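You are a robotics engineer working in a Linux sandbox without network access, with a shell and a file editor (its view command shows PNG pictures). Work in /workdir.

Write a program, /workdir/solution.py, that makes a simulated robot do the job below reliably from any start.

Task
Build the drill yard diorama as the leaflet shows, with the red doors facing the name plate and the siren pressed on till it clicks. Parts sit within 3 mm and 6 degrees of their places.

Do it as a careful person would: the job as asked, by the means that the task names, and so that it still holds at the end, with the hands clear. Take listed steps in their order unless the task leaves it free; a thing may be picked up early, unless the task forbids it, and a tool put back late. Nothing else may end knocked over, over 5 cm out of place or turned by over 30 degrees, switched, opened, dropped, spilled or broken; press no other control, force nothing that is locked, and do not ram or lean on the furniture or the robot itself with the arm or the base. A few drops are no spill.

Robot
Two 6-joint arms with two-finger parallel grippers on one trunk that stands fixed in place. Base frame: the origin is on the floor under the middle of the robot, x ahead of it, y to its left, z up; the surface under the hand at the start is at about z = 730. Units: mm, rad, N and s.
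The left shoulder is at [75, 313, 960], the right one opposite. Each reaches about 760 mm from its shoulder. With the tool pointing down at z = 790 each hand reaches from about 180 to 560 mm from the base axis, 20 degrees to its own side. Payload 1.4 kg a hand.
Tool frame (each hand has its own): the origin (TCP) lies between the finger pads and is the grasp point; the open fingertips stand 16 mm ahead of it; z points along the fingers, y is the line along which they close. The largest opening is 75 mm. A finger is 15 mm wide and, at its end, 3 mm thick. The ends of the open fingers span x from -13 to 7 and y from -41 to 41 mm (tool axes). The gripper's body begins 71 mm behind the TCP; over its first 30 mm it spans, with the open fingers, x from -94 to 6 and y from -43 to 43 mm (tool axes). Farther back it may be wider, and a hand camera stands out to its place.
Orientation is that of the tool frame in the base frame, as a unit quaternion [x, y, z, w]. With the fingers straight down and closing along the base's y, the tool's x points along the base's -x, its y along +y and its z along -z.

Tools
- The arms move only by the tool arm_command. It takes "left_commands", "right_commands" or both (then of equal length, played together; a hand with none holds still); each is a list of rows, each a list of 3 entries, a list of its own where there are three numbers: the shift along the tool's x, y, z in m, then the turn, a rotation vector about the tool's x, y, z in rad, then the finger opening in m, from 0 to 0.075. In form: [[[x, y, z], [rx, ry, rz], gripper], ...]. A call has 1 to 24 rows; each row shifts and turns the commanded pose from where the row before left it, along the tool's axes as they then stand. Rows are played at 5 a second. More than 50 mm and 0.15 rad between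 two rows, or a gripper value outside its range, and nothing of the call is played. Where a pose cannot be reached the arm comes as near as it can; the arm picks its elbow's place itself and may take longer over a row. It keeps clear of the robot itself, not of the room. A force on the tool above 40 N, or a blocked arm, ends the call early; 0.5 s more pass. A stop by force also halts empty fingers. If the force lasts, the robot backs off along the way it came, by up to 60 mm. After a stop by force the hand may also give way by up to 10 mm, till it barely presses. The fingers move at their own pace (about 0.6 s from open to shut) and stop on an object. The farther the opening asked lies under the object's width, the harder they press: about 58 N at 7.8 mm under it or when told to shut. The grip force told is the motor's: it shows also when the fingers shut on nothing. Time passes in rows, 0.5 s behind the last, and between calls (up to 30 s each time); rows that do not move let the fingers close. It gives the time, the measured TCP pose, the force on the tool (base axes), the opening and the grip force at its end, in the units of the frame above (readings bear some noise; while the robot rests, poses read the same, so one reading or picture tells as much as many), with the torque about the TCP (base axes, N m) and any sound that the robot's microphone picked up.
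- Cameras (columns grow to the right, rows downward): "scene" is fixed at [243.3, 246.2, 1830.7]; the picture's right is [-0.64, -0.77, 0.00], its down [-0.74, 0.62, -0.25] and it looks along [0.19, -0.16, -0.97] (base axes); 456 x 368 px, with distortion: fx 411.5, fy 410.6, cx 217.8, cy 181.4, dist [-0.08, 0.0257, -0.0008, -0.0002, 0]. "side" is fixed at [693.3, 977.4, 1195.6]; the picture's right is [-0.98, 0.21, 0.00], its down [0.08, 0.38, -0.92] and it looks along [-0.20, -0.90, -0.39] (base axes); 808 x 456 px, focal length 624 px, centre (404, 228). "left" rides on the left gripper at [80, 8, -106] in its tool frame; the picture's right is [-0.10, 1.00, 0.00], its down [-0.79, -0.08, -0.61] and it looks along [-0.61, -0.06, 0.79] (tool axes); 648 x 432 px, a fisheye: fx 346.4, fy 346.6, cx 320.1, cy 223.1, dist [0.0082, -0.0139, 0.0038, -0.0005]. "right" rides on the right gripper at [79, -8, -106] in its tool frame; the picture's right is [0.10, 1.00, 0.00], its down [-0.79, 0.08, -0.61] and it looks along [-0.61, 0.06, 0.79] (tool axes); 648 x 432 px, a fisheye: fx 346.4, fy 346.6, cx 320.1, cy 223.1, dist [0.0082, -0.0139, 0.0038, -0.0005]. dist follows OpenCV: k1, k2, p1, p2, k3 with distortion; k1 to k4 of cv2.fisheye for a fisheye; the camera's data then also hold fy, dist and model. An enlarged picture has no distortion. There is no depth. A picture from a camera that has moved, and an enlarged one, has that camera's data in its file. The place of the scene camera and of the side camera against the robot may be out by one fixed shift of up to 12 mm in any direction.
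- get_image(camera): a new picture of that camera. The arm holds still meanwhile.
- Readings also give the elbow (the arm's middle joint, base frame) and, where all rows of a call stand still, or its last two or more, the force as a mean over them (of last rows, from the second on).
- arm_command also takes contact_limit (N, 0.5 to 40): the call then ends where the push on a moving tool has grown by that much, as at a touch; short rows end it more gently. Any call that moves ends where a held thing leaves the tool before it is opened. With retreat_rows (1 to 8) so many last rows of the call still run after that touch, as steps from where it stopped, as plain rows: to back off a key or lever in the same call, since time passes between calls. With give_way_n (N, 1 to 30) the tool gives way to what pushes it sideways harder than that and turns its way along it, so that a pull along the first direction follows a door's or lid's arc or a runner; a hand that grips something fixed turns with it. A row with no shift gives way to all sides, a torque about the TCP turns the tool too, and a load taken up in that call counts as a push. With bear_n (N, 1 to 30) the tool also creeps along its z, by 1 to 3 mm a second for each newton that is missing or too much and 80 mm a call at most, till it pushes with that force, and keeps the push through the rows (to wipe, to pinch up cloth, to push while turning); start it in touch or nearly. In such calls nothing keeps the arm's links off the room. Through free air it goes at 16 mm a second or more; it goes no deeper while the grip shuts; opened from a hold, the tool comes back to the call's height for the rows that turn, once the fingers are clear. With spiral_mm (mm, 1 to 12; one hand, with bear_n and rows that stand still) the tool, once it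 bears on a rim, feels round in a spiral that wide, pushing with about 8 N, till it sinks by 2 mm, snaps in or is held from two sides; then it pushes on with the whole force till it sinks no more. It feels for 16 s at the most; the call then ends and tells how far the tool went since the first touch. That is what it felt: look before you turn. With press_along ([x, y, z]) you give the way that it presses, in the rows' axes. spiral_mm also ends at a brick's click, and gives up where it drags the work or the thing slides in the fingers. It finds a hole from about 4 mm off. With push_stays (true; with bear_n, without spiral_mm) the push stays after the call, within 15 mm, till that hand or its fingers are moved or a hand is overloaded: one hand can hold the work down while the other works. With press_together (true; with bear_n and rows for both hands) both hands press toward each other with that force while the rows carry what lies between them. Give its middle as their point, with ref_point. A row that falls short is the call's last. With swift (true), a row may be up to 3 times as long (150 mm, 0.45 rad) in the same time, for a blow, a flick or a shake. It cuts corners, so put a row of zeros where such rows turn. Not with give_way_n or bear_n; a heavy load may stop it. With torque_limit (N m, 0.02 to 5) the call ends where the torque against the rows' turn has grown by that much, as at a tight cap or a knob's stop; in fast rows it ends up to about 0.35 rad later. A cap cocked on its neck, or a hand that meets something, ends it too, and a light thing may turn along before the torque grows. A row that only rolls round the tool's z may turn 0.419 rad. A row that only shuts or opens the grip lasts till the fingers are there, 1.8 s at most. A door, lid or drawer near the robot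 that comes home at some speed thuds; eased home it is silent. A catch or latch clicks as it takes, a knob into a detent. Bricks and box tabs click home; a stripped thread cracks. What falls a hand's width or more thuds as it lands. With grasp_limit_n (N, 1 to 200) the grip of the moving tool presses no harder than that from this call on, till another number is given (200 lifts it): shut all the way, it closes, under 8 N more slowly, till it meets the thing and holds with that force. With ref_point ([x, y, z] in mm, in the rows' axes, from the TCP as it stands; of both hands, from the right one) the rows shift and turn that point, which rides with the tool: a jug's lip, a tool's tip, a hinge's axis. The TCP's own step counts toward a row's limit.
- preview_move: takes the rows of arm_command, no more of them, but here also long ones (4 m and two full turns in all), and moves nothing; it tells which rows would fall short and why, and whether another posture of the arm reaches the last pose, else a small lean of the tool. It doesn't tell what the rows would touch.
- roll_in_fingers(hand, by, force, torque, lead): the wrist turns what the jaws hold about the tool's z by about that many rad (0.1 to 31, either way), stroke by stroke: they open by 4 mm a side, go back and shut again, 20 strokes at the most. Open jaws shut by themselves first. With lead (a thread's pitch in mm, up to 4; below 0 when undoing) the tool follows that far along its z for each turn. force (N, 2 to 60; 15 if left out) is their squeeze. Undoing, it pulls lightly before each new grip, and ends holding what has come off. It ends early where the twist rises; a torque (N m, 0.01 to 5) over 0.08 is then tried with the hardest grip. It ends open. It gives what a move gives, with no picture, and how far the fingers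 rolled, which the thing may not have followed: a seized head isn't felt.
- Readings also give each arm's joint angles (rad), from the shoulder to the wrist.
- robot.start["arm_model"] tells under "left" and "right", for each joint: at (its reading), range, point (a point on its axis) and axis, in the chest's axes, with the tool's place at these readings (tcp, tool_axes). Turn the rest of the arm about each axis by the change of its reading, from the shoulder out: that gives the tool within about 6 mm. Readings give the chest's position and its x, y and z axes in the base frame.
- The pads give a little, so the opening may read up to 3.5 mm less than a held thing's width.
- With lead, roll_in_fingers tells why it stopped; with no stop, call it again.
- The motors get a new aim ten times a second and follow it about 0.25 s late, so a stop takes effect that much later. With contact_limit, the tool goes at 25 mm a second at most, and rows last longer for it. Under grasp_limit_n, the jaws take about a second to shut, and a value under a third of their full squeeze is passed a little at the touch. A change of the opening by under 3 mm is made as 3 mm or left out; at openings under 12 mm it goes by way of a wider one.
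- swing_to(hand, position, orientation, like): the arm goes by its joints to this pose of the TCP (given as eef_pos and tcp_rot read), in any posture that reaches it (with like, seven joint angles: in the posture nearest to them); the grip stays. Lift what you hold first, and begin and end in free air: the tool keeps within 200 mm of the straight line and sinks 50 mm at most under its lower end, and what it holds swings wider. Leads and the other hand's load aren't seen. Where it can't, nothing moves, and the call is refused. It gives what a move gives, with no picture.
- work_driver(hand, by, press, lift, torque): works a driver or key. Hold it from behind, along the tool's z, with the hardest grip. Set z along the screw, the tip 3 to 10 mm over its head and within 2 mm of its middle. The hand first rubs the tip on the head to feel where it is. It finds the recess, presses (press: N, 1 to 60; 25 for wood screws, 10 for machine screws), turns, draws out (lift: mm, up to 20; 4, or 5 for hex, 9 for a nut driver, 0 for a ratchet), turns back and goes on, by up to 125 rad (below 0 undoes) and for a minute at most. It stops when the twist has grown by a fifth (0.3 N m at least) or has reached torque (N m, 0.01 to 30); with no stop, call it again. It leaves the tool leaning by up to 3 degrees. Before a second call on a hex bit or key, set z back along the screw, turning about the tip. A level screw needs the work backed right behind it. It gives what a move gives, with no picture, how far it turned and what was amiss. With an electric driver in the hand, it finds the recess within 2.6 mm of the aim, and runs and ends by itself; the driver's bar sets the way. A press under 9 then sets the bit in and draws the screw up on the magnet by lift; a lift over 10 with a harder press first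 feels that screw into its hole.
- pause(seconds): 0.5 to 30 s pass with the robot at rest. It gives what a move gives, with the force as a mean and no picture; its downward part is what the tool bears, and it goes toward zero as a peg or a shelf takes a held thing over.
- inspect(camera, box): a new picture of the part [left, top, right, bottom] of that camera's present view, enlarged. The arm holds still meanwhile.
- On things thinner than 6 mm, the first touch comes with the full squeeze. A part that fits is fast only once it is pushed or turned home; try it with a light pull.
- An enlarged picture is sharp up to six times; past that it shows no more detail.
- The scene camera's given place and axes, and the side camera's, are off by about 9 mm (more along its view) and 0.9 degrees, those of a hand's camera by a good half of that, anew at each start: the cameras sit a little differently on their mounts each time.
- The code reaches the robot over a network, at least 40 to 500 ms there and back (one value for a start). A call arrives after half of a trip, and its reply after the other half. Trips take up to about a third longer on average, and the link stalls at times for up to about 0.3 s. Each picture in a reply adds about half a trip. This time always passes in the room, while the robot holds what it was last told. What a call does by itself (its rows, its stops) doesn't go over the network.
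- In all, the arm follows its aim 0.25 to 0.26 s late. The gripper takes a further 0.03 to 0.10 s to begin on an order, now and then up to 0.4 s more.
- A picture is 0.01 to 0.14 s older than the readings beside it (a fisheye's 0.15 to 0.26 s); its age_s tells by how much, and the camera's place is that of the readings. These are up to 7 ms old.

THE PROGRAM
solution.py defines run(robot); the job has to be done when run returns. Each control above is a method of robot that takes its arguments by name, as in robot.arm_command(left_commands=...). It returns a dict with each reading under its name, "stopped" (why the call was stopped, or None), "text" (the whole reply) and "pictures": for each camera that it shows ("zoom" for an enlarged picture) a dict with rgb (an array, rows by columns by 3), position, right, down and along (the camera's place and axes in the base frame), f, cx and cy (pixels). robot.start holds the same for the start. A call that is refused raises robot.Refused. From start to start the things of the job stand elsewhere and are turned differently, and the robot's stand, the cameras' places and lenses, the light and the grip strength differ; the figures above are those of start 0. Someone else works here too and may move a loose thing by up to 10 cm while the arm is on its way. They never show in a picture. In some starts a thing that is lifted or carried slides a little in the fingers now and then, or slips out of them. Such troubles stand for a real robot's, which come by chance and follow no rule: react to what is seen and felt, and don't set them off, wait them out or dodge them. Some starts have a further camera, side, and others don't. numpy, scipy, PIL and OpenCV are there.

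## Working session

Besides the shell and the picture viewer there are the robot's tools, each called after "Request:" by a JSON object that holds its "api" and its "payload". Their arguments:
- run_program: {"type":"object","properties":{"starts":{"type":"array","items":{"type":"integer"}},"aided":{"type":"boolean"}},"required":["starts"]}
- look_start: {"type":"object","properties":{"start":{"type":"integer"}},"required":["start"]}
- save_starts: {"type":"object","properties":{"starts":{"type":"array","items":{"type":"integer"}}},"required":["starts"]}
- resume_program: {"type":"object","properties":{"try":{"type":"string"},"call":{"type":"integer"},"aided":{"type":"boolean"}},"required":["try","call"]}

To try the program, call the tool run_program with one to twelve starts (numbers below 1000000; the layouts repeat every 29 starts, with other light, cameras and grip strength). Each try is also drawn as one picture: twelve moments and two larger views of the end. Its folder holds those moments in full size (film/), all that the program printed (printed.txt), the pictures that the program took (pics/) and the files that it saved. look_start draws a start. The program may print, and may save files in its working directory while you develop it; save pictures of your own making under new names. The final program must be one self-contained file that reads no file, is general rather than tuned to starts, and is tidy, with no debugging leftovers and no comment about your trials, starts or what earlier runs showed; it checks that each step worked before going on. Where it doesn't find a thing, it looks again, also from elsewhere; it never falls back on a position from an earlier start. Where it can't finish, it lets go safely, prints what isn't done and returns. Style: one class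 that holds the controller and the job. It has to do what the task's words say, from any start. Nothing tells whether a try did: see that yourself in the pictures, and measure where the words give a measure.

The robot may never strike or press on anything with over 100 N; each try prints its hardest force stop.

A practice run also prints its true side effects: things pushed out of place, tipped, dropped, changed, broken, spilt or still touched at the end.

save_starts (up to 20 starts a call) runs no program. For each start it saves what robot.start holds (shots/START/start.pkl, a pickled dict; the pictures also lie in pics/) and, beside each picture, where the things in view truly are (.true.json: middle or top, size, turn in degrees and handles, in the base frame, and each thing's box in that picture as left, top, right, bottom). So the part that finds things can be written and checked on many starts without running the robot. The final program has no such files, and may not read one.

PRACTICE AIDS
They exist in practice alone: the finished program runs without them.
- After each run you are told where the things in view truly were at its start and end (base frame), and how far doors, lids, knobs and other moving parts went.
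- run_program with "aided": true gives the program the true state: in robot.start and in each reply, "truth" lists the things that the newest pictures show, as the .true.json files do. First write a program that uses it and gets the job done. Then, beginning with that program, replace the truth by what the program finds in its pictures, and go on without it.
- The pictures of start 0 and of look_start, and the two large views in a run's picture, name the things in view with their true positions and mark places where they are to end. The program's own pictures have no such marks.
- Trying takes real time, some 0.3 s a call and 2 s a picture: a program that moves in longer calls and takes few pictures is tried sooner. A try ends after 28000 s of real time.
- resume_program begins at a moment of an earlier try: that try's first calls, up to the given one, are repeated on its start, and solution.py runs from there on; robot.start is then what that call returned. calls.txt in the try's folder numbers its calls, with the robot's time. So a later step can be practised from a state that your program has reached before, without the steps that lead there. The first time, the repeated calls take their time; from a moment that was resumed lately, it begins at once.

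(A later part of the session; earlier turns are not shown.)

```bash
cd /workdir && cat src/e_belief.py src/f_motion.py
```

```text
# ---------------------------------------------------------------- the job

JOINT_OFFSETS = np.array([0.8, 2, 2, 2.4, 0.8, 2.4]) * DEG  # how far a joint may lie from its reading
JOINT_PLAY = np.array([0.12, 0.12, 0.14, 0.16, 0.14, 0.25]) * DEG  # the part of that which changes with each move
PARKED = {"left": (0.6, -0.36, 2.2, 1.3, 0, -0.8), "right": (-0.1, -0.36, 2.2, 1.3, 0, -0.8)}
CARRYING_GRIP, PRESSING_GRIP = 18, 58  # N; the hollow parts stand no hard grip
CLICKS = ("click", "snap")  # what the microphone makes of the siren's catch
SLIPS = [(drop, 0) for drop in (-5, 0, 6, 12, 18)] + [(0, swing) for swing in range(-90, 91, 12)]  # mm, degrees
HOVER = 4.5  # mm over the mouth of a seat
REGRASP = 6  # the cost of setting a part down on the way, against those of strain and of narrow gaps
WORKPLACE = (470, 270)  # half the length and width of the area around the board in which parts are sought


class Builder:
    """Builds the diorama with whichever arm suits each part.

    Arms, cameras and things are nodes, each with a pose in its parent's frame. One Kalman filter holds the
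    doubt about them all, so every picture both places the things and corrects the arms' readings.
    """

    def __init__(self, robot):
        self.robot = robot
        self.nodes, self.doubt = [], np.zeros((0, 0))
        self.arms = [self.add_arm(name) for name in SIDES]
        self.scene = self.add_camera("scene", None, spread(12, 0.7))
        self.trunk = self.add_thing(TRUNK, known=True)
        self.board = self.add_thing(BOARD)
        self.table, self.base = self.add_thing(TABLE, self.board), self.add_thing(BASE, self.board)
        self.leaflet = self.add_thing(LEAFLET)
        self.parts = [self.add_thing(sort)
                      for sort in (BUTT, SHELL, ROOF, STOREY, STOREY, STOREY, DECK, SIREN, POST, POST)]
        self.steps, self.tried, self.surveyed, self.reviewed = [], [], False, False
        for sort, below, site, depth, play in STEPS:
            self.steps.append(Bag(sort=sort, below=None if below is None else self.steps[below], site=shift(site),
                                  depth=depth, play=play, part=None))

    # ------------------------------------------------------------ what is where

    def add_node(self, doubt, parent=None, **traits):
        slot = slice(len(self.doubt), len(self.doubt) + len(doubt))
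        self.doubt = block_diag(self.doubt, doubt)
        self.nodes.append(Bag(**{"T": np.eye(4), "side": 0, "sort": None, **traits}, slot=slot, parent=parent))
        return self.nodes[-1]

    def add_arm(self, name):
        arm = self.add_node(np.diag(np.r_[JOINT_OFFSETS, JOINT_PLAY] ** 2), name=name, side=SIDES[name],
                            errors=np.zeros(12), sag=np.zeros(6), drag=np.ones(6), opening=75.0, load=None, hold=None)
        self.read(arm, self.robot.start)
        arm.command = arm.joints
        arm.camera = self.add_camera(name, arm, spread(4.6, 0.4))
        return arm

    def add_camera(self, name, arm, doubt):
        lens = view_of(self.robot.start["pictures"][name])
        T = inv(tool_at(arm.side, arm.joints)) @ lens.T if arm else lens.T
        return self.add_node(doubt, arm, name=name, lens=lens, T=T)

    def add_thing(self, sort, parent=None, known=False):
        return self.add_node(spread(0.01, 0.001), parent, sort=sort, plain=sort, known=known,
                             faces=np.zeros((4, 3)), hints=[], sought=0, shoved=0, absent=False, clicked=False, score=0.3)

    def posture(self, arm):
        return arm.joints + arm.errors[:6] + arm.errors[6:]

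    def where(self, node):
        if node.side:
            return tool_at(node.side, self.posture(node))
        return self.where(node.parent) @ node.T if node.parent else node.T

    def move_node(self, node, T, doubt, parent=None):
        """Believe a thing to be at the pose T, with a doubt of its own given in the room's axes."""
        frame = self.where(parent) if parent else np.eye(4)
        axes = np.kron(np.eye(2), frame[:3, :3])
        node.T, node.parent, node.known = inv(frame) @ T, parent, True
        self.doubt[node.slot], self.doubt[:, node.slot] = 0, 0
        self.doubt[node.slot, node.slot] = axes.T @ doubt @ axes

    def loosen(self, node, mm, degrees):
        self.doubt[node.slot, node.slot] += spread(mm, degrees)

    def slopes(self, node, pivot):
        """How a node's pose, as a twist about the pivot, depends on all the filter's unknowns."""
        slopes = self.slopes(node.parent, pivot) if node.parent else np.zeros((6, len(self.doubt)))
        if node.side:
            slopes[:, node.slot] = np.tile(jacobian(node.side, self.posture(node), pivot), 2)
        else:
            R = self.where(node.parent)[:3, :3] if node.parent else np.eye(3)
            slopes[:, node.slot] = np.block([[R, skew(self.where(node)[:3, 3] - pivot) @ R], [0 * R, R]])
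        return slopes

    def correct(self, slopes, twist, information):
        """Take in a fit whose prior was the filter's own doubt."""
        gain = self.doubt @ slopes.T
        prior = slopes @ gain
        change = gain @ np.linalg.solve(prior, twist)
        self.doubt -= gain @ information @ np.linalg.inv(np.eye(6) + prior @ information) @ gain.T
        self.doubt = (self.doubt + self.doubt.T) / 2
        for node in self.nodes:
            if node.side:
                node.errors += change[node.slot]
                continue
            step, axis = change[node.slot], node.T[:3, 2]
            if node.sort and node.sort.round:
                step[3:] -= axis * (axis @ step[3:])
            node.T = about(node.T[:3, 3], step) @ node.T

    def things(self, *without):
        return [node for node in self.nodes if node.sort and node.known and not any(node is n for n in without)]

    def obstacles(self, *without):
        return [(thing.sort, self.where(thing)) for thing in self.things(*without)]

    def scenery(self, camera, *without):
        """All that may show in a camera's picture, as forms with poses."""
        forms = [(sort.form, T) for sort, T in self.obstacles(*without)]
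        arm = camera.parent
        return forms + [(fingers(round(arm.width)), self.where(arm))] if arm else forms

    # ------------------------------------------------------------ moving

    def read(self, arm, reply):
        raw, side = reply[f"{arm.name}_joint angles"], arm.side
        joints = np.array([-side * raw[0], raw[1], raw[3], raw[4], side * (raw[5] - np.pi / 2), side * raw[6]])
        tip = tool_at(side, joints)[:3, 3]
        arm.joints = joints + np.linalg.pinv(jacobian(side, joints, tip)[:3], 0.02) @ (reply[f"{arm.name}_eef_pos"] - tip)
        arm.width, arm.force = reply[f"{arm.name}_grip_width"], np.array(reply[f"{arm.name}_wrist_force"])

    def send(self, arm, commands, **options):
        """Play commanded postures, in as many rows and calls as they need."""
        postures = [arm.command]
        for goal in commands:
            step = twist_between(*tool_at(arm.side, np.array([postures[-1], goal])))
            postures += list(np.linspace(postures[-1], goal, int(max(norm(step[:3]) / 46, norm(step[3:]) / 0.14)) + 2)[1:])
        poses = tool_at(arm.side, np.array(postures))
        rows = [[(T[:3, 3] / 1000).tolist(), turn_of(T).tolist(), arm.opening / 1000] for T in inv(poses[:-1]) @ poses[1:]]
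        for first in range(0, len(rows), 24):
            before = arm.joints
            reply = self.robot.arm_command(**{f"{arm.name}_commands": rows[first:first + 24]}, **options)
            self.read(arm, reply)
            self.shake(arm, np.abs(arm.joints - before))
            arm.command = arm.joints if reply["stopped"] else postures[min(first + 24, len(rows))]
            if arm.load and any(sound in reply["text"] for sound in CLICKS):
                arm.load.clicked = True
            short = norm(tool_at(arm.side, arm.command)[:3, 3] - reply[f"{arm.name}_eef_pos"])
            if "out of reach" in reply["text"] and short > 30:
                arm.command = arm.joints + arm.sag
                raise RuntimeError(f"the {arm.name} arm does not reach that far")
            if reply["stopped"]:
                if arm.load and "left the tool" in reply["stopped"]:
                    self.lose(arm.load)
                raise RuntimeError(f"the {arm.name} arm was stopped: {reply['stopped']}")

    def shake(self, arm, travel):
        """The farther a joint has moved, the less of what was known about its play still holds."""
        keep = np.exp(-travel / (travel + 0.01) * 0.5 - travel / 0.3)
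        play = np.arange(arm.slot.start + 6, arm.slot.stop)
        arm.errors[6:] *= keep
        self.doubt[play] *= keep[:, None]
        self.doubt[:, play] *= keep
        self.doubt[play, play] += (1 - keep**2) * JOINT_PLAY**2

    def follow(self, arm, path, pace=36, free=True):
        """Go along true postures, at so many mm a row, each joint led by as much as its friction holds it back."""
        path = np.vstack([self.posture(arm), path])
        poses = tool_at(arm.side, path)
        steps = np.array([twist_between(A, B) for A, B in zip(poses, poses[1:])])
        way = np.r_[0, np.cumsum(np.maximum(norm(steps[:, :3]), 280 * norm(steps[:, 3:])) + 1e-6)]
        count = int(way[-1] / pace + 2.2)
        marks = np.cumsum(np.minimum(np.minimum(np.arange(count) + 1.0, count - np.arange(count) - 0.3), 2.2))
        goals = np.array([np.interp(marks / marks[-1] * way[-1], way, angles) for angles in path.T]).T
        goals += arm.joints - path[0]
        senses = np.sign(np.diff(goals, axis=0, prepend=[arm.joints]).round(5))
        commands = goals + arm.sag + senses * arm.drag * friction(arm.side, goals)
        self.send(arm, [*commands, commands[-1]])
        if free:
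            if np.abs(goals[-1] - arm.joints).max() > 0.1:
                self.ease(arm)
                raise RuntimeError(f"the {arm.name} arm is held back")
            missed = np.clip(goals[-1] - arm.joints, -0.02, 0.02)
            arm.sag = np.clip(arm.sag + 0.45 * missed * abs(senses[-1]), -0.04, 0.04)
            arm.drag = np.clip(arm.drag + 0.12 * missed * senses[-1] / FRICTION, 0.5, 1.7)

    def line(self, arm, *goals, pace=14):
        """Take the tool straight to a pose, or from pose to pose."""
        poses = [self.where(arm)]
        for T in goals:
            count = int(norm(T[:3, 3] - poses[-1][:3, 3]) / 8) + 2
            poses += [blend(poses[-1], T, share) for share in np.linspace(0, 1, count)[1:]]
        path = joints_for(arm.side, np.array(poses[1:]))
        if np.isnan(path).any():
            raise RuntimeError(f"the {arm.name} arm does not reach that far")
        self.follow(arm, np.clip(path - self.offsets(arm), LOW, HIGH) + self.offsets(arm), pace)

    def rise(self, arm, mm):
        self.follow(arm, self.raised(arm, self.posture(arm), self.where(arm)[2, 3] + mm), 14)

    def offsets(self, arm):
        return self.posture(arm) - arm.joints

    def sinking(self, arm, point):
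        """How the lifting joint turns, and how a point then moves, for each mm that it lowers the point."""
        way = jacobian(arm.side, self.posture(arm), point)[:3] @ LIFT
        return LIFT / -way[2], way / -way[2]

    def nudge(self, arm, now, goal, slack, way=-Z):
        """The joint steps that best bring a pose that rides with the tool to its goal, and the present miss.

        A joint that starts to move stops inexactly, so those that are not needed stay stuck.
        slack is the miss that does not matter, in mm and degrees: across the way, along it, in tilt and about z.
        """
        shear = np.eye(6)
        shear[:2, 2] = way[:2]
        weights = shear / np.array([slack[0], slack[0], slack[1], slack[2] * DEG, slack[2] * DEG, slack[3] * DEG])[:, None]
        miss, slopes = weights @ twist_between(now, goal), weights @ jacobian(arm.side, self.posture(arm), now[:3, 3])
        options = []
        for used in itertools.product((0, 1), repeat=6):
            columns = slopes * used
            step = np.linalg.solve(columns.T @ columns + 30 * np.eye(6), columns.T @ miss)
            step = np.clip(arm.joints + step, np.minimum(LOW, arm.joints), np.maximum(HIGH, arm.joints)) - arm.joints
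            options.append((((miss - slopes @ step) ** 2).sum() + 0.6 * ((columns * JERK) ** 2).sum(), step))
        return min(options, key=lambda option: option[0])[1], norm(miss)

    def grip(self, arm, opening, **options):
        arm.opening = opening
        self.send(arm, [arm.command] * 2, **options)

    def ease(self, arm):
        """Stop pushing on whatever the tool touches."""
        self.send(arm, [arm.joints + arm.sag] * 2)

    def gaps(self, arm, postures, hand, obstacles):
        """For each posture, the gap between the arm and the obstacles, the trunk or the parked other arm."""
        other = next(other for other in self.arms if other is not arm)
        robot = [(GUARD, np.eye(4)), (PARKED_HAND, tool_at(other.side, np.array(PARKED[other.name])))]
        return np.concatenate([np.minimum(gap_to(obstacles, *arm_balls(arm.side, batch, hand)),
                                          gap_to(robot, *arm_balls(arm.side, batch - self.offsets(arm), hand)))
                               for batch in np.array_split(postures, len(postures) // 1000 + 1)])

    def raised(self, arm, joints, z):
        """A posture like the given one with the tool at least so high, drawn in or leant as far as that takes."""
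        T = tool_at(arm.side, joints)
        if z <= T[2, 3]:
            return joints
        out, across = spin(Z, joints[0])[:3, :2].T
        changes = list(itertools.product((0, 20, 45, 80, 130, -40), (0, 12, 25, 40)))
        poses = np.array([about(T[:3, 3], np.r_[Z * (z - T[2, 3]) - out * back, -across * lean * DEG]) @ T
                          for back, lean in changes])
        postures = joints_for(arm.side, poses)
        costs = 0.2 * strain(postures - self.offsets(arm)) + np.abs(changes) @ (1 / 50, 1 / 15)
        return postures[costs.argmin()] if np.isfinite(costs.min()) else joints

    def ways(self, arm, start, goal):
        """Ways between two postures, the lowest first, but none down among the parts while one of them is lost."""
        A, B = tool_at(arm.side, np.array([start, goal]))
        low, high = sorted((A[2, 3], B[2, 3]))
        floor = TABLE_Z + (0 if all(part.known for part in self.parts) else 120)
        for rise, back in itertools.product((0, 25, 55), (75, 115)):  # a load stays low till it is beside a high goal
            z, top = max(A[2, 3] + rise, floor), shift(back * unit((A - B)[:3, 3] * (1, 1, 0))) @ B
            stops = joints_for(arm.side, np.array([shift(0, 0, z - B[2, 3]) @ top, top]))
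            if arm.load and B[2, 3] > z + 50 and np.isfinite(strain(stops - self.offsets(arm))).all():
                yield [start, self.raised(arm, start, z), *stops, goal]
        if low > floor:
            yield [start, goal]
        for rise in (0, 25, 50, 85, 130, 190):
            z = max(min(high + rise, low + 260), floor)
            yield [start, self.raised(arm, start, z), self.raised(arm, goal, z), goal]

    def detours(self, arm, start, goal):
        """Ways through postures picked at random."""
        heights = tool_at(arm.side, np.array([start, goal]))[:, 2, 3]
        for _ in range(50):
            first, last = (self.raised(arm, end, np.random.uniform(z + 15, heights.max() + 120))
                           for end, z in zip((start, goal), heights))
            between = np.random.normal((first + last) / 2 - 0.15 * LIFT, 0.25)
            yield [start, first, np.clip(between, LOW + 0.1, HIGH - 0.1), last, goal]

    def travel(self, arm, goal, opening=None, parking=False):
        """Go to a posture by the lowest way that keeps the arm and its load clear of everything."""
        if np.isnan(goal).any():
            raise RuntimeError(f"the {arm.name} arm does not reach that far")
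        for other in self.arms:
            if other is not arm and not parking:
                self.park(other)
        opening = arm.opening if opening is None or arm.load else opening
        hand = hand_balls(*((arm.width,) * 2 if arm.load else sorted((arm.width, opening))))
        if arm.load:
            hand = np.r_[hand, np.pad(at(arm.load.T, arm.load.sort.skin), ((0, 0), (0, 1)))]
        start, obstacles = self.posture(arm), self.obstacles(arm.load)
        ends = tool_at(arm.side, np.array([start, goal]))[:, :2, 3]
        for plans in (self.ways, self.detours):
            ways = []
            for stops in plans(arm, start, goal):
                path = np.vstack([np.linspace(a, b, int(np.abs(b - a).max() / 0.025) + 2) for a, b in zip(stops, stops[1:])])
                gaps = self.gaps(arm, path, hand, obstacles)
                away = norm(tool_at(arm.side, path)[:, None, :2, 3] - ends)
                wanted = np.minimum((gaps[[0, -1]] - 2 + 0.2 * away).min(1), 18)
                ways.append(((gaps - wanted).min(), (gaps - np.minimum(wanted, 5)).min(), path))
                if ways[-1][0] >= 0:
                    break
            _, spare, path = max(ways, key=lambda way: min(way[0], 0) + 3 * min(way[1], 0))
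            if spare > -2:
                arm.opening = opening
                return self.follow(arm, path)
        raise RuntimeError(f"the {arm.name} arm has no free way")

    def park(self, arm):
        goal = np.array(PARKED[arm.name])
        if np.abs(arm.joints - goal).max() > 0.1:
            self.travel(arm, goal + self.offsets(arm), parking=True)
```

```bash
cd /workdir && cat src/g_look.py
```

```text
    # ------------------------------------------------------------ looking

    def picture(self, camera, points=None):
        """A new picture, enlarged on the points if there are any."""
        if points is None:
            picture = self.robot.get_image(camera=camera.name)["pictures"][camera.name]
        else:
            camera.lens.T = self.where(camera)
            pixels, size = project(camera.lens, points), np.array(camera.lens.rgb.shape[1::-1])
            half = np.minimum(max(np.ptp(pixels, axis=0).max() / 2, size[0] / 12), size / 2)
            middle = np.clip((pixels.min(0) + pixels.max(0)) / 2, half, size - half)
            picture = self.enlarged(camera, middle, half)
        view = view_of(picture)
        view.T, view.cast = self.where(camera), camera.lens.cast
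        return view

    def enlarged(self, camera, middle, half):
        frame = [int(round(edge)) for edge in (*(middle - half), *(middle + half))]
        return self.robot.inspect(camera=camera.name, box=frame)["pictures"]["zoom"]

    def around(self, thing, margin):
        low, high = thing.sort.form.low - margin, thing.sort.form.high + margin
        return at(self.where(thing), list(itertools.product(*zip(low, high))))

    def take_in(self, view, camera, node, form, others, least):
        """Fit a node's form in a picture and, if at least so much of it matches, believe the fit."""
        view.T, T = self.where(camera), self.where(node)
        pivot = T[:3, 3]
        slopes = self.slopes(node, pivot) - self.slopes(camera, pivot)
        result = fit(view, [(form, T)], others, pivot, slopes @ self.doubt @ slopes.T + spread(0.02, 0.005))
        good, node.absent = result.match >= least and result.edges >= 12, result.match < 0.13 and result.edges > 40
        if good and node.sort and node.sort.width:
            shown, colours = agreement(view, node.sort, result.motion @ T, others)
            good = shown > 0.08 and colours > 0.4
        if good:
            self.correct(slopes, result.twist, result.information)
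            view.T = self.where(camera)
        return good

    def observe(self, view, camera, thing):
        others = self.scenery(camera, thing)
        good = self.take_in(view, camera, thing, thing.sort.form, others, 0.25 if thing.sort.width else 0.2)
        if good and thing.sort.width and thing.parent is self.board:
            self.stand(thing)
        if good and thing.sort.key == BRICK:
            self.read_faces(view, thing, others)
        return good

    def look(self, camera, *subjects, points=None):
        """Take a picture and fit what it shows. Returns the picture and, for each subject, whether it is there."""
        view = self.picture(camera, points)
        return view, self.study(view, camera, *subjects)

    def study(self, view, camera, *subjects):
        forms = self.scenery(camera)
        balance(view, forms, next(k for k, (form, _) in enumerate(forms) if form is BOARD.form))
        camera.lens.cast = view.cast
        seen = {}
        resting = [part for part in self.parts if part.known and not part.parent.side]
        for thing in (self.base, self.board, *subjects, *resting):
            if thing.known and id(thing) not in seen and self.in_view(view, thing):
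                seen[id(thing)] = bool(self.observe(view, camera, thing))
        for part in resting[::-1]:
            if camera.parent and seen.get(id(part)) is False and self.gone(view, camera, part):
                self.lose(part)
                self.search(view, camera, part.T[:3, 3], 140)
        return [seen.get(id(subject), False) for subject in subjects]

    def gone(self, view, camera, part):
        """Whether a part's place is in plain view and shows something else."""
        T = self.where(part)
        if any(other.parent is part for other in self.parts) or norm(T[:3, 3] - view.T[:3, 3]) > 10 * part.sort.width + 100:
            return False
        shown, colours = agreement(view, part.sort, T, self.scenery(camera, part))
        return shown > 0.7 and (part.absent or colours < 0.25)

    def in_view(self, view, thing):
        return inside(view, project(view, self.around(thing, 0))).any() or not thing.sort.width

    def read_faces(self, view, part, others):
        """Weigh each wall in view as bare, with a window or with doors, by how red it is."""
        T, eye = self.where(part), view.T[:3, 3]
        half = part.sort.form.high[:2].round()
        across = (-5.5, 5.5) if part.plain is STOREY else (-28, -14, 14, 28)
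        for face in (0, 1, 2, 3) if part.plain is STOREY else (0, 2):
            wall = T @ spin(Z, face * np.pi / 2) @ shift(0, -half[1 - face % 2], 0)
            spots = at(wall, [(x + dx, -0.2, z) for x in across for dx in (-2, 0, 2) for z in range(19, 34, 2)])
            rays, distance = unit(spots - eye), norm(spots - eye)
            facing = (rays @ wall[:3, 1]).mean()
            shown = (cast(others, eye, rays)[0] > distance) & inside(view, project(view, spots), 2)
            if facing > 0.17 and shown.mean() > 0.45:
                red = np.median(seen_tints(view, spots[None, shown], 0.5)[0, :, 1])
                weight = min(1, facing * 25 * view.f[0] / distance.mean() / 14) ** 2
                part.faces[face] += weight * ((np.clip(red, 0.1, 0.9) - np.array([0.51, 0.1, 0.9])) / 0.13).clip(-3, 3) ** 2
        self.identify(part)

    def identify(self, part):
        """Tell a storey's sort, or the side of the doors, if the walls seen so far leave no doubt."""
        bare, window, door = part.faces.T
        if part.plain is SHELL:
            options = [(door[k] + bare[2 - k], HOUSE, k) for k in (0, 2)]
        elif part.plain is STOREY:
            options = [(bare.sum() - bare[k] + door[k], GROUND, k) for k in range(4)] + [(window.sum(), WINDOW, 0)]
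        else:
            return
        (least, sort, face), second = sorted(options, key=lambda option: option[0])[:2]
        if second[0] - least > 6:
            part.sort, part.T = sort, part.T @ spin(Z, face * np.pi / 2)
            part.faces = np.roll(part.faces, -face, 0)

    def vantages(self, arm, target, distances):
        """Free postures that have a point in the hand camera's view, and what each costs."""
        poses = [shift(target) @ spin(Z, yaw * DEG) @ spin(Y, -lean * DEG) @ DOWN @ shift(aside, 0, -distance)
                 for yaw in range(-165, 180, 15) for lean in (-15, 0, 15, 30) for aside in (0, 70) for distance in distances]
        postures = joints_for(arm.side, np.array(poses))
        costs = strain(postures - self.offsets(arm))
        postures, costs = postures[costs < 1], costs[costs < 1]
        free = self.gaps(arm, postures, hand_balls(75, 75), self.obstacles()) > 38
        return postures[free], costs[free] + 0.1 * np.abs(postures[free] - self.posture(arm)).max(1)

    def walk_round(self, part):
        """Look at the walls of a part that have not been seen yet."""
        T = self.where(part)
        middle, options = at(T, part.sort.middle), []
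        normals = np.array([(T @ spin(Z, face * np.pi / 2))[:3, 1] for face in range(4)])
        unseen = np.exp(-np.ptp(part.faces, axis=1) / 4) * ((1, 1, 1, 1) if part.sort is STOREY else (1, 0, 1, 0))
        for arm in self.arms:
            postures, costs = self.vantages(arm, middle, (110, 170))
            eyes = at(tool_at(arm.side, postures), arm.camera.T[:3, 3])
            facing = unit(middle - 28 * normals - eyes[:, None])[..., None, :] @ normals[..., None]
            clear = np.array([cast(self.scenery(self.scene, part), middle, unit(eye - middle)[None])[2][0] < 0 for eye in eyes])
            gains = np.clip((facing[..., 0, 0] - 0.17) / 0.25, 0, 1) @ unseen * clear
            options += [(gain - 0.3 * cost + 0.05 * np.random.random(), arm, posture)
                        for gain, cost, posture in zip(gains, costs, postures)]
        if not options:
            raise RuntimeError(f"no hand gets near the {part.sort.name}")
        _, arm, posture = max(options, key=lambda option: option[0])
        self.travel(arm, posture, 75)
        self.check(arm, part)

    def check(self, arm, part):
        """Look closely at a loose part, and write it off if it is not there."""
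        self.loosen(part, 3, 4)
        believed = self.where(part)
        there = self.look(arm.camera, part)[1][0]
        if part.known and (part.sort is BUTT or part.sort is SIREN):
            there |= self.reconsider(arm.camera, part)
        if not there:
            if close(believed, self.where(part), 8, 8):
                self.lose(part)
            raise RuntimeError(f"the {part.sort.name} is not where it was")

    def reconsider(self, camera, part):
        """A small round part looks much the same however it lies, so try all its ways in an enlarged picture."""
        view, sort, T = self.picture(camera, self.around(part, 18)), part.sort, self.where(part)
        ways = [way for rest in sort.rests
                for _, way in guesses(view, sort, rest, self.level_at(at(T, sort.middle)), 8, self.ground())]
        ways += [way @ about(sort.middle, np.r_[0, 0, 0, np.pi * X]) for way in (T, *ways) if abs(way[2, 2]) < 0.5]
        others = self.scenery(camera, part)
        score, way = max((self.rate(view, sort, way, others) for way in ways), key=lambda pair: pair[0])
        if score > 1.05 * self.rate(view, sort, T, others)[0] and way[:3, 2] @ T[:3, 2] < 0.9:
            self.move_node(part, way, spread(2, 3), self.board)
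        return self.observe(view, camera, part)

    def stand(self, part):
        """Take in that a loose part which is about in one of its rests, and all over one level, lies flat on it."""
        T, sort = self.where(part), part.sort
        middle, levels = at(T, sort.middle), [self.level_at(corner)[2] for corner in self.around(part, 3)]
        ups = np.array([rest @ sort.turns for rest in sort.rests])[..., 2, :3].reshape(-1, 3) @ T[:3, :3].T
        miss = np.r_[0, 0, 0, np.cross(ups[ups[:, 2].argmax()], self.where(self.board)[:3, 2])]
        miss[2] = np.mean(levels) - at(about(middle, miss) @ T, sort.corners)[:, 2].min()
        socketed = sort is POST and T[2, 2] > 0.9
        if np.ptp(levels) < 1.5 and abs(miss[2]) < 12 and ups[:, 2].max() > 0.98 and not socketed:
            slopes = self.slopes(part, middle) - self.slopes(self.board, middle)
            information = np.linalg.inv(spread((100, 100, 0.6), (1, 1, 100)))
            pull = np.linalg.inv(slopes @ self.doubt @ slopes.T)
            self.correct(slopes, np.linalg.solve(information + pull, information @ miss), information)

    def lose(self, part):
        falls = np.array([shift(0, 0, -drop) for drop in range(0, 400, 2)]) @ self.where(part)
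        part.T = falls[(gap_to(self.obstacles(part), at(falls, part.sort.skin)) > 0).argmin()]
        part.known, part.parent, part.hints, part.sought = False, None, [part.T], 0
        part.sort, part.faces = part.plain, np.zeros((4, 3))
        for arm in self.arms:
            if arm.load is part:
                arm.load = None
        for step in self.steps:
            if step.part is part or step.below and not step.below.part:
                step.part = None

    def ground(self):
        return [(thing.sort.form, self.where(thing)) for thing in (self.table, self.board, self.base)]

    def level_at(self, point):
        """The point on the table, the board or the base that lies over or under a point."""
        top = np.r_[point[:2], TABLE_Z + 100]
        return top - Z * min(cast(self.ground(), top, -Z[None])[0][0], 100)

    def rate(self, view, sort, T, others, pivot=None, prior=spread((3, 3, 4), (6, 6, 7)), shade=0.25):
        """Fit a guess. Returns how well it then explains the picture, and the pose."""
        result = fit(view, [(sort.form, T)], others, T[:3, 3] if pivot is None else pivot, prior, 200)
        shown, colours = agreement(view, sort, result.motion @ T, others, shade)
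        return result.match * colours**2 * min(1, shown / 0.6), result.motion @ T

    def search(self, view, camera, centre, half):
        """Find missing parts in a picture, within so far of a centre."""
        ground = self.ground()
        for ways, least in ((slice(0, 1), 0.33), (slice(None), 0.24)):
            missing, others = [part for part in self.parts if not part.known], self.scenery(camera)
            known = [(form, T) for form, T in others if not any(form is flat for flat, _ in ground)]
            found = []
            for sort in {id(part.sort): part.sort for part in missing}.values():
                poses = [T for part in missing if part.sort is sort for T in part.hints]
                level = np.r_[centre[:2], TABLE_Z + BOARD_HEIGHT + sort.middle[2]]
                for spot in patches(view, sort, level, half, known, 4 + 4 * (sort.key in (BRICK, STONE))):
                    for rest in sort.rests if sort.round else sort.rests[ways]:
                        drawn = guesses(view, sort, rest, self.level_at(spot), max(0.7 * sort.radius, 12), ground)
                        poses += [T for score, T in drawn if score > 0.3]
                found += [(*self.rate(view, sort, T, others), sort) for T in poses]
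            for score, T, sort in sorted(found, key=lambda item: -item[0]):
                part = next((part for part in missing if part.sort is sort and not part.known), None)
                core = at(T, sort.skin * 0.7 + sort.middle * 0.3)[None]
                if part and score > least and gap_to(self.obstacles(self.board, self.table, self.base), core)[0] > 0:
                    self.move_node(part, T, spread(3, 4), self.board)
                    self.observe(view, camera, part)

    def find_base(self, camera):
        """Find the base; the board under it lies where the base stood at first."""
        view, first = self.picture(camera), not self.board.known
        board = shift(460, 0, TABLE_Z) @ spin(Z, -np.pi / 2) if first else self.where(self.board)
        prior = spread(10, (3, 3, 6)) if camera.parent else spread((8, 8, 3), (0.5, 0.5, 6))
        fits = [(fit(view, [(BASE.form, T)], self.scenery(camera), T[:3, 3], prior), T) for _, T in
                guesses(view, BASE, BASE.rests[0], at(board, Z * BOARD_HEIGHT), (200, 300), [(BOARD.form, board)], 5)]
        result, T = max(fits, key=lambda pair: pair[0].match)
        T = result.motion @ T
        T = shift(*T[:2, 3], board[2, 3]) @ spin(Z, np.arctan2(T[1, 0], T[0, 0]))
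        if first:
            self.move_node(self.board, T, spread((25, 25, 5), (0.1, 0.1, 2)))
        mm, degrees = (1.5, 0.4) if first else (8, 2)
        self.move_node(self.base, T @ shift(0, 0, BOARD_HEIGHT), spread((mm, mm, 0.1), (0.03, 0.03, degrees)), self.board)
        self.table.known = True
        self.base.known = self.look(camera, self.base, points=None if camera.parent else self.around(self.base, 70))[1][0]
        self.board.known = self.table.known = self.base.known or not first

    def find_leaflet(self, view, camera):
        """The leaflet is in the arms' way, and its pictures must not be taken for parts."""
        starts = [self.where(self.board) @ shift(x, 0, 0) @ LEAFLET_SITE for x in range(-120, 121, 60)]
        others, prior = self.scenery(camera, self.leaflet), spread((12, 35, 2), (0.1, 1, 6))
        result, T = max(((fit(view, [(LEAFLET.form, T)], others, T[:3, 3], prior), T) for T in starts),
                        key=lambda pair: pair[0].match * min(pair[0].edges, 100))
        if result.match > 0.35:
            self.move_node(self.leaflet, result.motion @ T, spread(5, 1), self.board)

    def overview(self):
        """Search the whole workplace as the scene camera sees it, joined from enlarged pictures."""
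        for arm in self.arms:
            self.park(arm)
        whole = self.picture(self.scene)
        size = np.array(whole.rgb.shape[1::-1])
        area = at(self.where(self.board), level_grid(Z * 30, WORKPLACE, 30).reshape(-1, 3))
        pixels = project(whole, area)
        pixels = pixels[inside(whole, pixels)]
        half = size / 2 / np.clip(0.9 * norm(area - whole.T[:3, 3]).mean() / whole.f[0], 1, 6)
        counts = np.ceil(np.ptp(pixels, axis=0) / (1.9 * half)).astype(int)
        middles = [(pixels.min(0) + pixels.max(0)) / 2 + (np.array(index) - (counts - 1) / 2) * 1.9 * half
                   for index in np.ndindex(*counts)]
        view = mosaic(whole, [view_of(self.enlarged(self.scene, np.clip(middle, half, size - half), half))
                              for middle in middles if (abs(pixels - middle) < half * 0.85).all(1).any()])
        self.study(view, self.scene)
        if not self.leaflet.known:
            self.find_leaflet(view, self.scene)
        self.search(view, self.scene, self.where(self.board)[:3, 3], abs(self.where(self.board)[:2, :2]) @ WORKPLACE)

    def calibrate(self, arm):
        """Find the hand's camera by the fingers, and the joints' offsets by the base from three sides."""
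        target, taken = at(self.where(self.base), (-70 * arm.side, 0, BASE_HEIGHT)), []
        for _ in range(3):
            postures, costs = self.vantages(arm, target, (130, 190))
            if not len(postures):
                return
            spans = [norm((postures - other) * (3, 2, 2, 2, 2, 1)) for other in taken]
            taken.append(postures[((np.min(spans, 0) if taken else abs(postures[:, 5])) - 2 * costs).argmax()])
            self.travel(arm, taken[-1], 75)
            view = self.picture(arm.camera)
            self.take_in(view, arm.camera, arm, fingers(round(arm.width)), self.scenery(self.scene), 0.25)
            self.study(view, arm.camera)
            self.search(view, arm.camera, target, 260)

    def seek_base(self):
        """Look for the base from above and, if the arms hide it there, with their own cameras."""
        for arm in self.arms:
            self.park(arm)
        self.find_base(self.scene)
        for arm in self.arms:
            if not self.base.known:
                self.travel(arm, joints_for(arm.side, shift(320, 50 + 90 * arm.side, 1000) @ DOWN))
                self.find_base(arm.camera)
                self.park(arm)
        if not self.base.known:
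            raise RuntimeError("the base is not to be seen")

    def survey(self):
        for post, site in zip(self.parts[-2:], HOLDER_SITES):
            post.hints = [self.where(self.board) @ shift(*site, BOARD_HEIGHT)]
        self.overview()
        for arm in self.arms:
            self.calibrate(arm)
        self.surveyed = True

    def seek(self, part):
        """Look for a missing part where it was last, then from above, then all over the workplace."""
        part.sought += 1
        spots = [T[:3, 3] for T in part.hints] + [None]
        spots += list(at(self.where(self.board), [(x, y, 20) for x in (330, -330, 120, -120) for y in (-110, 110)]))
        for spot in spots:
            if part.known:
                return
            if spot is None:
                self.overview()
                continue
            options = []
            for arm in self.arms:
                postures, costs = self.vantages(arm, spot, (170, 230))
                steep = (tool_at(arm.side, postures) @ arm.camera.T)[:, 2, 2]
                options += [(cost, arm, posture) for cost, posture in zip(costs + 2 * steep, postures)]
            if options:
                _, arm, posture = min(options, key=lambda option: option[0])
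                self.travel(arm, posture, 75)
                self.search(self.look(arm.camera)[0], arm.camera, spot, 220)
```

```bash
cd /workdir && cat src/h_plan.py; cat dev/trace.py; cat ov.sh dev/ov.sh 2>/dev/null
```

```text
    # ------------------------------------------------------------ planning

    def costs_at(self, arm, part, places, grasps, least=1.2):
        """What each grasp costs at each place, in each of the part's like turns; infinite where it cannot be made."""
        tools = places[:, None, None] @ part.sort.turns[:, None] @ grasps
        size, tools = tools.shape[:3], tools.reshape(-1, 4, 4)
        costs = np.where(tools[:, 2, 2] < 0.1, 1.5 * (1 + tools[:, 2, 2]), np.inf)
        gaze = tools[:, 2, :3] @ unit(PINCH - arm.camera.T[:3, 3])  # a level view tells little of where a small part is
        costs += part.sort.round * 5 * np.maximum(0.55 + gaze * abs(gaze), 0) + 10 * np.maximum(gaze, 0)
        still = np.eye(4)
        stages = ((still, still), (still, shift(0, 0, -45)), (shift(0, 0, 24), still))
        for lift, back in stages:
            left = np.isfinite(costs)
            costs[left] += 0.4 * strain(joints_for(arm.side, lift @ tools[left] @ back) - self.offsets(arm))
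        hand, obstacles = hand_balls(part.sort.width, opening_for(part.sort)), self.obstacles(part)
        for lift, back in stages:
            left = np.isfinite(costs)
            gaps = self.gaps(arm, joints_for(arm.side, lift @ tools[left] @ back), hand, obstacles)
            costs[left] += np.where(gaps > least, 2.5 * np.maximum(1 - gaps / 10, 0) ** 2, np.inf)
        return costs.reshape(size)

    def put_costs(self, arm, part, places, holds, least=1.2):
        """The same for places of which the first is the seat. The siren is pressed on there, which needs a stiff arm."""
        costs = self.costs_at(arm, part, places, holds, least)
        if part.sort is SIREN:
            tools = places[0] @ part.sort.turns[:, None] @ holds
            slopes = jacobian(arm.side, joints_for(arm.side, tools), tools[..., :3, 3])[..., :3, :]
            softness = norm((slopes * slopes[..., 2:, :] / STIFFNESS).sum(-1))
            costs[0] += 3 * np.fmax(softness - 3, 0) ** 2
        return costs

    def free_spots(self, part):
        """Points on the board, well apart, with room for a part."""
        sort, board = part.sort, self.where(self.board)
        spots = at(board, [(x, y, BOARD_HEIGHT) for x in range(-330, 331, 15) for y in range(-120, 121, 15)])
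        room = gap_to(self.obstacles(part, self.board, self.table), spots[:, None] + Z * 15, most=200)
        edge = (BOARD.form.high[:2] - abs(at(inv(board), spots)[:, :2])).min(1)
        holder = norm(spots[:, :2] - at(board, (*np.mean(HOLDER_SITES, 0), 0))[:2]) - 50
        reach = norm(sort.form.high[:2])
        merit = np.minimum(np.minimum(room, holder) - reach, 45) - 0.03 * norm(spots[:, :2] - (330, 0))
        merit[(np.minimum(room, holder) < reach + 8) | (edge < 0.7 * reach + 4)] = -np.inf
        chosen = []
        while len(chosen) < 10 and np.isfinite(merit.max()):
            chosen.append(spots[merit.argmax()])
            merit[norm(spots - chosen[-1]) < 65] = -np.inf
        return chosen

    def stations(self, part):
        """Poses in which a part can be set down to be taken anew; a post stands safely only in a socket."""
        sort = part.sort
        if sort is POST:
            return [self.seat(step) for step in self.steps if step.sort is POST and not step.part]
        upright = self.where(part)[2, 2] > 0.9 and not part.parent.side
        rests = sort.rests[:1] if upright else [T for T in sort.rests if abs(T[2, 2]) < 0.1 or T[2, 2] > 0.9]
        return [shift(spot) @ spin(Z, yaw * DEG) @ shift(-at(rest, sort.middle) * (1, 1, 0)) @ rest
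                for spot in self.free_spots(part) for rest in rests
                for yaw in range(0, 360 // len(sort.turns) if rest[2, 2] > 0.9 else 360, 60 if sort.round else 30)]

    def route(self, part, step, staged):
        """The places for a part, its seat first, and what remains to be paid from each place and from each hold."""
        places = np.array([self.seat(step)] + (self.stations(part) if staged else []))
        grasps = grasps_of(part.sort)
        costs = np.array([self.put_costs(arm, part, places, grasps.holds).min(1) for arm in self.arms])
        remaining = np.r_[0, np.full(len(places) - 1, np.inf)]
        for _ in range(4):
            onward = (costs + remaining[:, None]).min(1) + grasps.costs
            remaining[1:] = (costs + onward[:, None]).min((0, 2))[1:] + REGRASP
        return Bag(places=places, remaining=remaining, onward=onward)

    def plan_pick(self, part, step, shunned):
        """The arm, the tool's pose in the part's frame for taking it, and the hold that this gives, if there are any.

        Ways of taking it that are like the shunned ones, which have been tried, come last.
        """
        grasps = grasps_of(part.sort)
        here = np.array([self.costs_at(arm, part, self.where(part)[None], grasps.takes)[0] for arm in self.arms])
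        tools = self.where(part) @ part.sort.turns[:, None] @ grasps.takes
        for tool in shunned:
            here += 1.5 * np.exp(4 * ((tools * tool)[..., :3, :3].sum((-1, -2)) - 3))
        for staged in (False, True):
            costs = here + grasps.extra + self.route(part, step, staged).onward[:, None, grasps.settled]
            if costs.min() < REGRASP + 2 or not np.isfinite(here.min()):
                break
        if not np.isfinite(costs.min()):
            return None
        side, way, grasp = np.unravel_index(costs.argmin(), costs.shape)
        way = part.sort.turns[way]
        return self.arms[side], way @ grasps.takes[grasp], way @ grasps.holds[grasps.settled[grasp]]

    def plan_shove(self, part, step):
        """The arm, the tool's poses and the push that bring a part to where a hand can take it."""
        sort, T, others = part.sort, self.where(part), self.obstacles(part)
        pushes = pushes_of(sort, T)
        room = gap_to(others, at(np.array([T] + [push.place for push in pushes]), sort.skin) + 3 * Z)
        pushes = [push for push, gap in zip(pushes, room[1:]) if gap > min(room[0], 1) - 1]
        places, grasps = np.array([push.place for push in pushes]), grasps_of(sort)
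        some = np.random.permutation(len(grasps.takes))[:1500 // len(sort.turns)]
        choice = sum(np.exp(-self.costs_at(arm, part, places, grasps.takes[some]) - onward[some]).sum((1, 2))
                     for arm, onward in zip(self.arms, grasps.extra + self.route(part, step, True).onward[:, grasps.settled]))
        costs = norm(places[:, :2, 3] - (330, 0)) / 40 - np.log(choice + 1e-12)
        hand, plans = hand_balls(0, 0), []
        for push, cost in sorted(zip(pushes, costs), key=lambda pair: pair[1]):
            if plans and cost > min(plan[0] for plan in plans):
                break
            for arm, rise in itertools.product(self.arms, (0, 0.6 * (at(T, sort.corners)[:, 2].max() - push.contact[2]))):
                start = shift(push.contact + Z * rise - 11 * push.way) @ POINTERS
                tools = np.array([shift(0, 0, 45) @ start, start, shift((11 + push.length) * push.way) @ start])
                postures = joints_for(arm.side, tools)
                efforts = 0.4 * strain(postures - self.offsets(arm)).sum(0) + 3 * (1 + start[:, 2, 2])
                for stage, place in zip(postures, (T, T, shift(15 * push.way) @ push.place)):
                    left = np.isfinite(efforts)
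                    gaps = self.gaps(arm, stage[left], hand, others + [(sort, place)])
                    efforts[left] += np.where(gaps > 2, 2.5 * np.maximum(1 - gaps / 8, 0) ** 2, np.inf)
                if np.isfinite(efforts.min()):
                    plans.append((cost + efforts.min() + rise / 20, arm, tools[:, efforts.argmin()], push))
        if not plans:
            raise RuntimeError(f"no hand gets at the {sort.name}")
        return min(plans, key=lambda plan: plan[0])[1:]

    def plan_put(self, arm, step):
        """Where the load goes, held as it is: the node that bears it, the pose in that node's frame and the fit."""
        part = arm.load
        for staged in (False, True):
            route = self.route(part, step, True) if staged else Bag(places=self.seat(step)[None], remaining=np.zeros(1))
            costs = self.put_costs(arm, part, route.places, inv(part.T)[None], 0)[..., 0] + route.remaining[:, None]
            if costs.min() < REGRASP + 2:
                break
        if not np.isfinite(costs.min()):
            raise RuntimeError(f"there is no place for the {part.sort.name}")
        place, way = np.unravel_index(costs.argmin(), costs.shape)
        flat = place and part.sort is not POST
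        bearer, depth, play = (self.board, 0, 6) if flat else (self.bearer(step), step.depth, step.play)
        return Bag(bearer=bearer, site=inv(self.where(bearer)) @ route.places[place] @ part.sort.turns[way],
                   depth=depth, play=play)

    def bearer(self, step):
        return step.below.part if step.below else self.base

    def seat(self, step):
        return self.where(self.bearer(step)) @ step.site

"""Development tracer: exec'd in the solution's namespace."""
import time as _t, traceback as _tb, pickle as _pk
_NAMES={'tower ground storey':'ground storey','tower window storey':'window storey','tower roof deck':'roof deck','model pump house':'pump house','pump house roof':'roof','model water butt':'water butt','model lantern post':'lantern post','model siren':'siren','diorama base':'base'}
def traced(robot,out='trace.txt'):
    np.set_printoptions(precision=1,suppress=True,linewidth=200)
    F=open(out,'w'); D=[0]
    def say(*a): print('%3d %5.0f'%(robot.n,robot.time),' '*D[0],*a,file=F,flush=True)
    def nm(a):
        if isinstance(a,Bag): return a.name if hasattr(a,'name') else a.sort.name if getattr(a,'sort',None) else ''
        return ''
    class Traced(Builder):
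        pass
    def wrap(name,after=None):
        f=getattr(Builder,name)
        def g(s,*a,**k):
            say(name,*[nm(x) for x in a]); D[0]+=1
            try: r=f(s,*a,**k)
            except Exception as e:
                if D[0]==1: say('!!',repr(e),*([_tb.format_exc()] if type(e) is not RuntimeError else []))
                raise
            finally: D[0]-=1
            if after: after(s,r,*a)
            return r
        setattr(Traced,name,g)
    for n in 'seek_base set_down survey seek shove walk_round pick put aim lower press release withdraw review overview lose reconsider'.split(): wrap(n)
    def tilt(T): return np.arccos(np.clip(-T[2,2],-1,1))/DEG
    wrap('plan_shove',lambda s,r,part,step: say('  ->',r[0].name,r[2].contact,r[2].way,r[2].length,'tilt %.0f'%tilt(r[1][1]),'to',at(r[2].place,part.sort.middle)))
    wrap('plan_pick',lambda s,r,part,step,_: r and say('  ->',r[0].name,'at',s.where(part)[:3,3],'pinch',at(r[1],PINCH),'tilt %.0f'%tilt(s.where(part)@r[1]),'askew'*(not np.allclose(r[1],r[2]))))
    wrap('plan_put',lambda s,r,arm,step: say('  ->',r.bearer.sort.name,s.over(r,0)[:3,3],'tilt %.0f'%tilt(s.over(r,0)@inv(arm.load.T))))
    mis0=globals().get('_mis0') or misfit; globals()['_mis0']=mis0
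    def mis1(sort,T,seat):
        r=mis0(sort,T,seat)
        if r[0]<30: say('  misfit',twist_between(seat,T)[:3],'%.1fd'%r[2])
        return r
    globals()['misfit']=mis1
    fits=[]; fit0=globals().get('_fit0') or fit; globals()['_fit0']=fit0
    def fit1(*a,**k):
        r=fit0(*a,**k); fits.append(r); return r
    globals()['fit']=fit1
    line=[]
    def take_in(s,view,camera,node,*a):
        g=Builder.take_in(s,view,camera,node,*a); r=fits[-1]; del fits[:]
        if r.edges>=12 and (node.parent is camera.parent or not g or norm(r.twist[:3])>1.5 or node is s.base or any(node is x for x in s._subj)):
            line.append('%s%s %.2f/%.0f %.1fmm %.1fd'%('' if g else 'NO ',nm(node)[:6],r.match,r.edges,norm(r.twist[:3]),norm(r.twist[3:])/DEG))
        return g
    Traced.take_in=take_in; Traced._subj=()
    def study(s,view,camera,*subj):
        s._subj=subj; s._view=view; del line[:]; r=Builder.study(s,view,camera,*subj); say('see',camera.name,'; '.join(line))
        _pk.dump((robot.n,view.T,view.f,view.c,[(t.sort.name,s.where(t)) for t in s.things()],camera.parent and (s.where(camera.parent),camera.parent.width)),S); S.flush()
        return r
    Traced.study=study; S=open(out+'.pk','wb')
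    def nudge(s,arm,now,goal,*a):
        r=Builder.nudge(s,arm,now,goal,*a); t=twist_between(now,goal)
        say('  miss',t[:3],t[3:]/DEG,'%.1f'%r[1],'step',(r[0]*1000).round().astype(int)); return r
    Traced.nudge=nudge
    def grip(s,arm,o,**k): Builder.grip(s,arm,o,**k); say('grip',o,'->',arm.width)
    Traced.grip=grip
    def send(s,arm,c,**k):
        Builder.send(s,arm,c,**k); snd=[l for l in robot.last['text'].split('\n') if 'heard' in l or 'reach' in l or 'short' in l]
        if snd or norm(arm.force)>5: say('  F',arm.force,s.where(arm)[:3,3],*snd)
    Traced.send=send
    def see_load(s,arm,*a):
        p=arm.load
        try: Builder.see_load(s,arm,*a)
        finally:
            if arm.load:
                say('  load %.2f'%p.score,at(p.T,p.sort.middle),'axis',(p.T[:3,2]*100).round().astype(int),'anchor',at(arm.hold,p.sort.middle))
                c=arm.camera; v=s._view; _pk.dump((robot.n,s.where(c),v.f,v.c,[(t.sort.name,s.where(t)) for t in s.things()],(s.where(arm),arm.width)),S); S.flush()
    Traced.see_load=see_load
    def attempt(s,*a):
        r=Builder.attempt(s,*a); s._bad=getattr(s,'_bad',0)+(not r)
        if s._bad>getattr(s,'_most',99): raise robot.Cap('setbacks')
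        return r
    Traced.attempt=attempt
    def search(s,*a):
        was=[p.known for p in s.parts]; Builder.search(s,*a)
        new=[(p.sort.name,at(s.where(p),p.sort.middle).round().astype(int).tolist(),round(float(s.where(p)[2,2]),2)) for p,w in zip(s.parts,was) if p.known and not w]
        if new: say('found',*new)
    Traced.search=search
    def seated(s,part,step):
        r=Builder.seated(s,part,step)
        if r: say('SEATED',part.sort.name)
        return r
    kinds={id(v):k for k,v in globals().items() if isinstance(v,Bag)}
    class P(_pk.Pickler):
        def persistent_id(self,o): return kinds.get(id(o))
    def advance(s,step):
        if sum(bool(x.part) for x in s.steps)>=getattr(s,'_upto',99): raise robot.Cap('upto')
        st={k:v for k,v in s.__dict__.items() if k!='robot' and k[0]!='_' and not callable(v)}; P(open('state_%03d.pk'%robot.n,'wb')).dump(st)
        return Builder.advance(s,step)
    Traced.advance=advance
    Traced.seated=seated
    return Traced,say
def restore(b,path):
    class U(_pk.Unpickler):
        def persistent_load(self,k): return globals()[k]
    b.__dict__.update(U(open(path,'rb')).load())
#!/bin/bash
# ov.sh RUN : one-line overview of a trace
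grep -E "^ *[0-9]+ +[0-9]+ +(pick|put|seek|walk|review|SEATED|shove|lose|found|lower|press|!!)" /workdir/runs/$1/trace.txt | awk '{s=$3; if(s=="!!"){s="!!"; for(i=5;i<=10;i++) s=s" "$i} else if(s=="lower"){printf "L "; next} else if(s=="put"){printf "put%s ",$1; next} else if (s=="SEATED"){printf "OK@%s | ",$2; next} else s=s" "$4; printf "%s:%s ", $1,s}'; echo
```

```bash
cd /workdir && awk '$1>=279 && $1<=345' runs/019_start9/trace.txt | cut -c1-170 | grep -v " see " | head -120
```

```text
279   505     load 0.37 [11.3  0.5 -8.7] axis [ 51   0 -86] anchor [10.7  0.  -8.9]
279   505  put right lantern post
279   505   plan_put right lantern post
279   505     -> base [371.1 212.3 737.8] tilt 30
284   520     load 0.34 [11.4  0.5 -8.9] axis [ 51   0 -86] anchor [11.3  0.5 -8.7]
284   520   aim right 
287   523      load 0.39 [11.2  0.4 -8.5] axis [ 51   0 -86] anchor [11.3  0.5 -8.7]
287   523      miss [-1.3 -0.2  2.8] [-0.2 -0.2  0. ] 4.6 step [ 0 -7  0 10  7  0]
290   527      load 0.38 [12.1  0.5 -9.8] axis [ 51  -1 -86] anchor [11.3  0.5 -8.7]
290   527      miss [ -2.2  -5.2 -11.9] [-0.8 -0.3  0. ] 6.6 step [ 0 19  0  8  0  0]
293   530      load 0.38 [10.5  0.4 -7.3] axis [ 51   0 -86] anchor [11.3  0.5 -8.7]
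293   530      miss [0.4 1.3 6.1] [ 0.3 -0.6 -0. ] 3.7 step [  0 -11   0   5   0   0]
296   534      load 0.38 [11.2  0.4 -8.4] axis [ 51   0 -86] anchor [11.3  0.5 -8.7]
296   534      miss [-0.7 -1.8 -7.2] [-0.3 -0.5  0. ] 4.0 step [ 0 13  0 -3  0  0]
299   537      load 0.36 [10.4  0.4 -7. ] axis [ 50   0 -86] anchor [11.3  0.5 -8.7]
299   537      miss [0.3 0.7 5.4] [ 0.2 -0.4 -0. ] 3.8 step [  0 -10   0   6   0   0]
302   541      load 0.36 [10.5  0.4 -7.1] axis [ 51   0 -86] anchor [11.3  0.5 -8.7]
302   541      miss [ 0.6  0.8 -0. ] [ 0.4 -0.6 -0. ] 2.2 step [ 0  0  0 -5  0 -6]
305   544      load 0.36 [11.3  0.4 -8.5] axis [ 51   0 -86] anchor [11.3  0.5 -8.7]
305   544      miss [ -1.2  -4.3 -10. ] [-1.  -0.4  0. ] 5.4 step [ 0 17  0  4  0 -6]
305   544   lower right 
308   548      load 0.38 [11.4  0.4 -8.7] axis [ 51   0 -86] anchor [11.3  0.5 -8.7]
308   548      misfit [ 1.4  2.6 11.2] 0.3d
308   548   aim right 
311   551      load 0.38 [11.2  0.4 -8.5] axis [ 51   0 -86] anchor [11.3  0.5 -8.7]
311   551      miss [-1.  -0.4 -0.6] [-0.4  0.2  0. ] 2.0 step [0 0 0 4 5 0]
314   555      load 0.35 [11.1  0.4 -8.3] axis [ 51   0 -86] anchor [11.3  0.5 -8.7]
314   555      miss [ 0.5 -1.8  0.5] [-0.8 -0.3  0. ] 4.3 step [ 0  0  0  7 -7  4]
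317   558      load 0.39 [11.2  0.4 -8.5] axis [ 51   0 -86] anchor [11.3  0.5 -8.7]
317   558      miss [-0.9 -1.  -0.8] [-0.4  0.3  0. ] 2.4 step [0 0 0 6 3 0]
320   562      load 0.38 [10.9  0.4 -8.1] axis [ 51   0 -86] anchor [11.3  0.5 -8.7]
320   562      miss [-0.9 -2.  -5.2] [-0.5  0.3  0. ] 2.7 step [ 0  9  0  0  0 -6]
323   565      load 0.38 [10.9  0.4 -8.1] axis [ 51   0 -86] anchor [11.3  0.5 -8.7]
323   565      miss [-1.1 -2.4 -4.8] [-0.7  0.3  0. ] 3.1 step [0 8 0 5 0 3]
326   568      load 0.37 [10.9  0.4 -7.9] axis [ 51   0 -86] anchor [11.3  0.5 -8.7]
326   568      miss [-0.1  0.7  5.7] [ 0.3  0.2 -0. ] 4.3 step [  0 -11   0   8   0   4]
329   571      load 0.38 [11.1  0.4 -8.4] axis [ 51   0 -86] anchor [11.3  0.5 -8.7]
329   571      miss [-0.6 -1.6 -1. ] [-0.1  0.2  0. ] 3.0 step [0 0 0 7 0 0]
329   571   lower right 
332   575      load 0.38 [11.3  0.4 -8.6] axis [ 51   0 -86] anchor [11.3  0.5 -8.7]
332   575      misfit [ 1.   2.3 11.3] 0.4d
332   575   aim right 
335   578      load 0.36 [ 9.9  0.5 -6.8] axis [ 51   0 -86] anchor [10.2  0.7 -7. ]
335   578      miss [ 0.3 -1.8  1.1] [-0.6 -0.1  0. ] 4.7 step [ 0  0  0  8 -6  0]
338   581      load 0.36 [10.2  0.6 -7. ] axis [ 51   0 -86] anchor [10.2  0.7 -7. ]
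338   581      miss [ 0.  -1.6  0.5] [-0.5  0.1  0. ] 3.8 step [ 0  0  0  7 -3  0]
341   585      load 0.38 [ 9.9  0.6 -6.7] axis [ 51   0 -86] anchor [10.2  0.7 -7. ]
341   585      miss [-1.4 -2.1 -2.5] [-0.6  0.6  0. ] 3.8 step [0 0 0 9 4 0]
344   588      load 0.39 [ 9.9  0.5 -6.7] axis [ 51   0 -86] anchor [10.2  0.7 -7. ]
344   588      miss [-0.8 -2.2 -2.2] [-0.6  0.4  0. ] 3.5 step [0 3 0 7 0 0]
```

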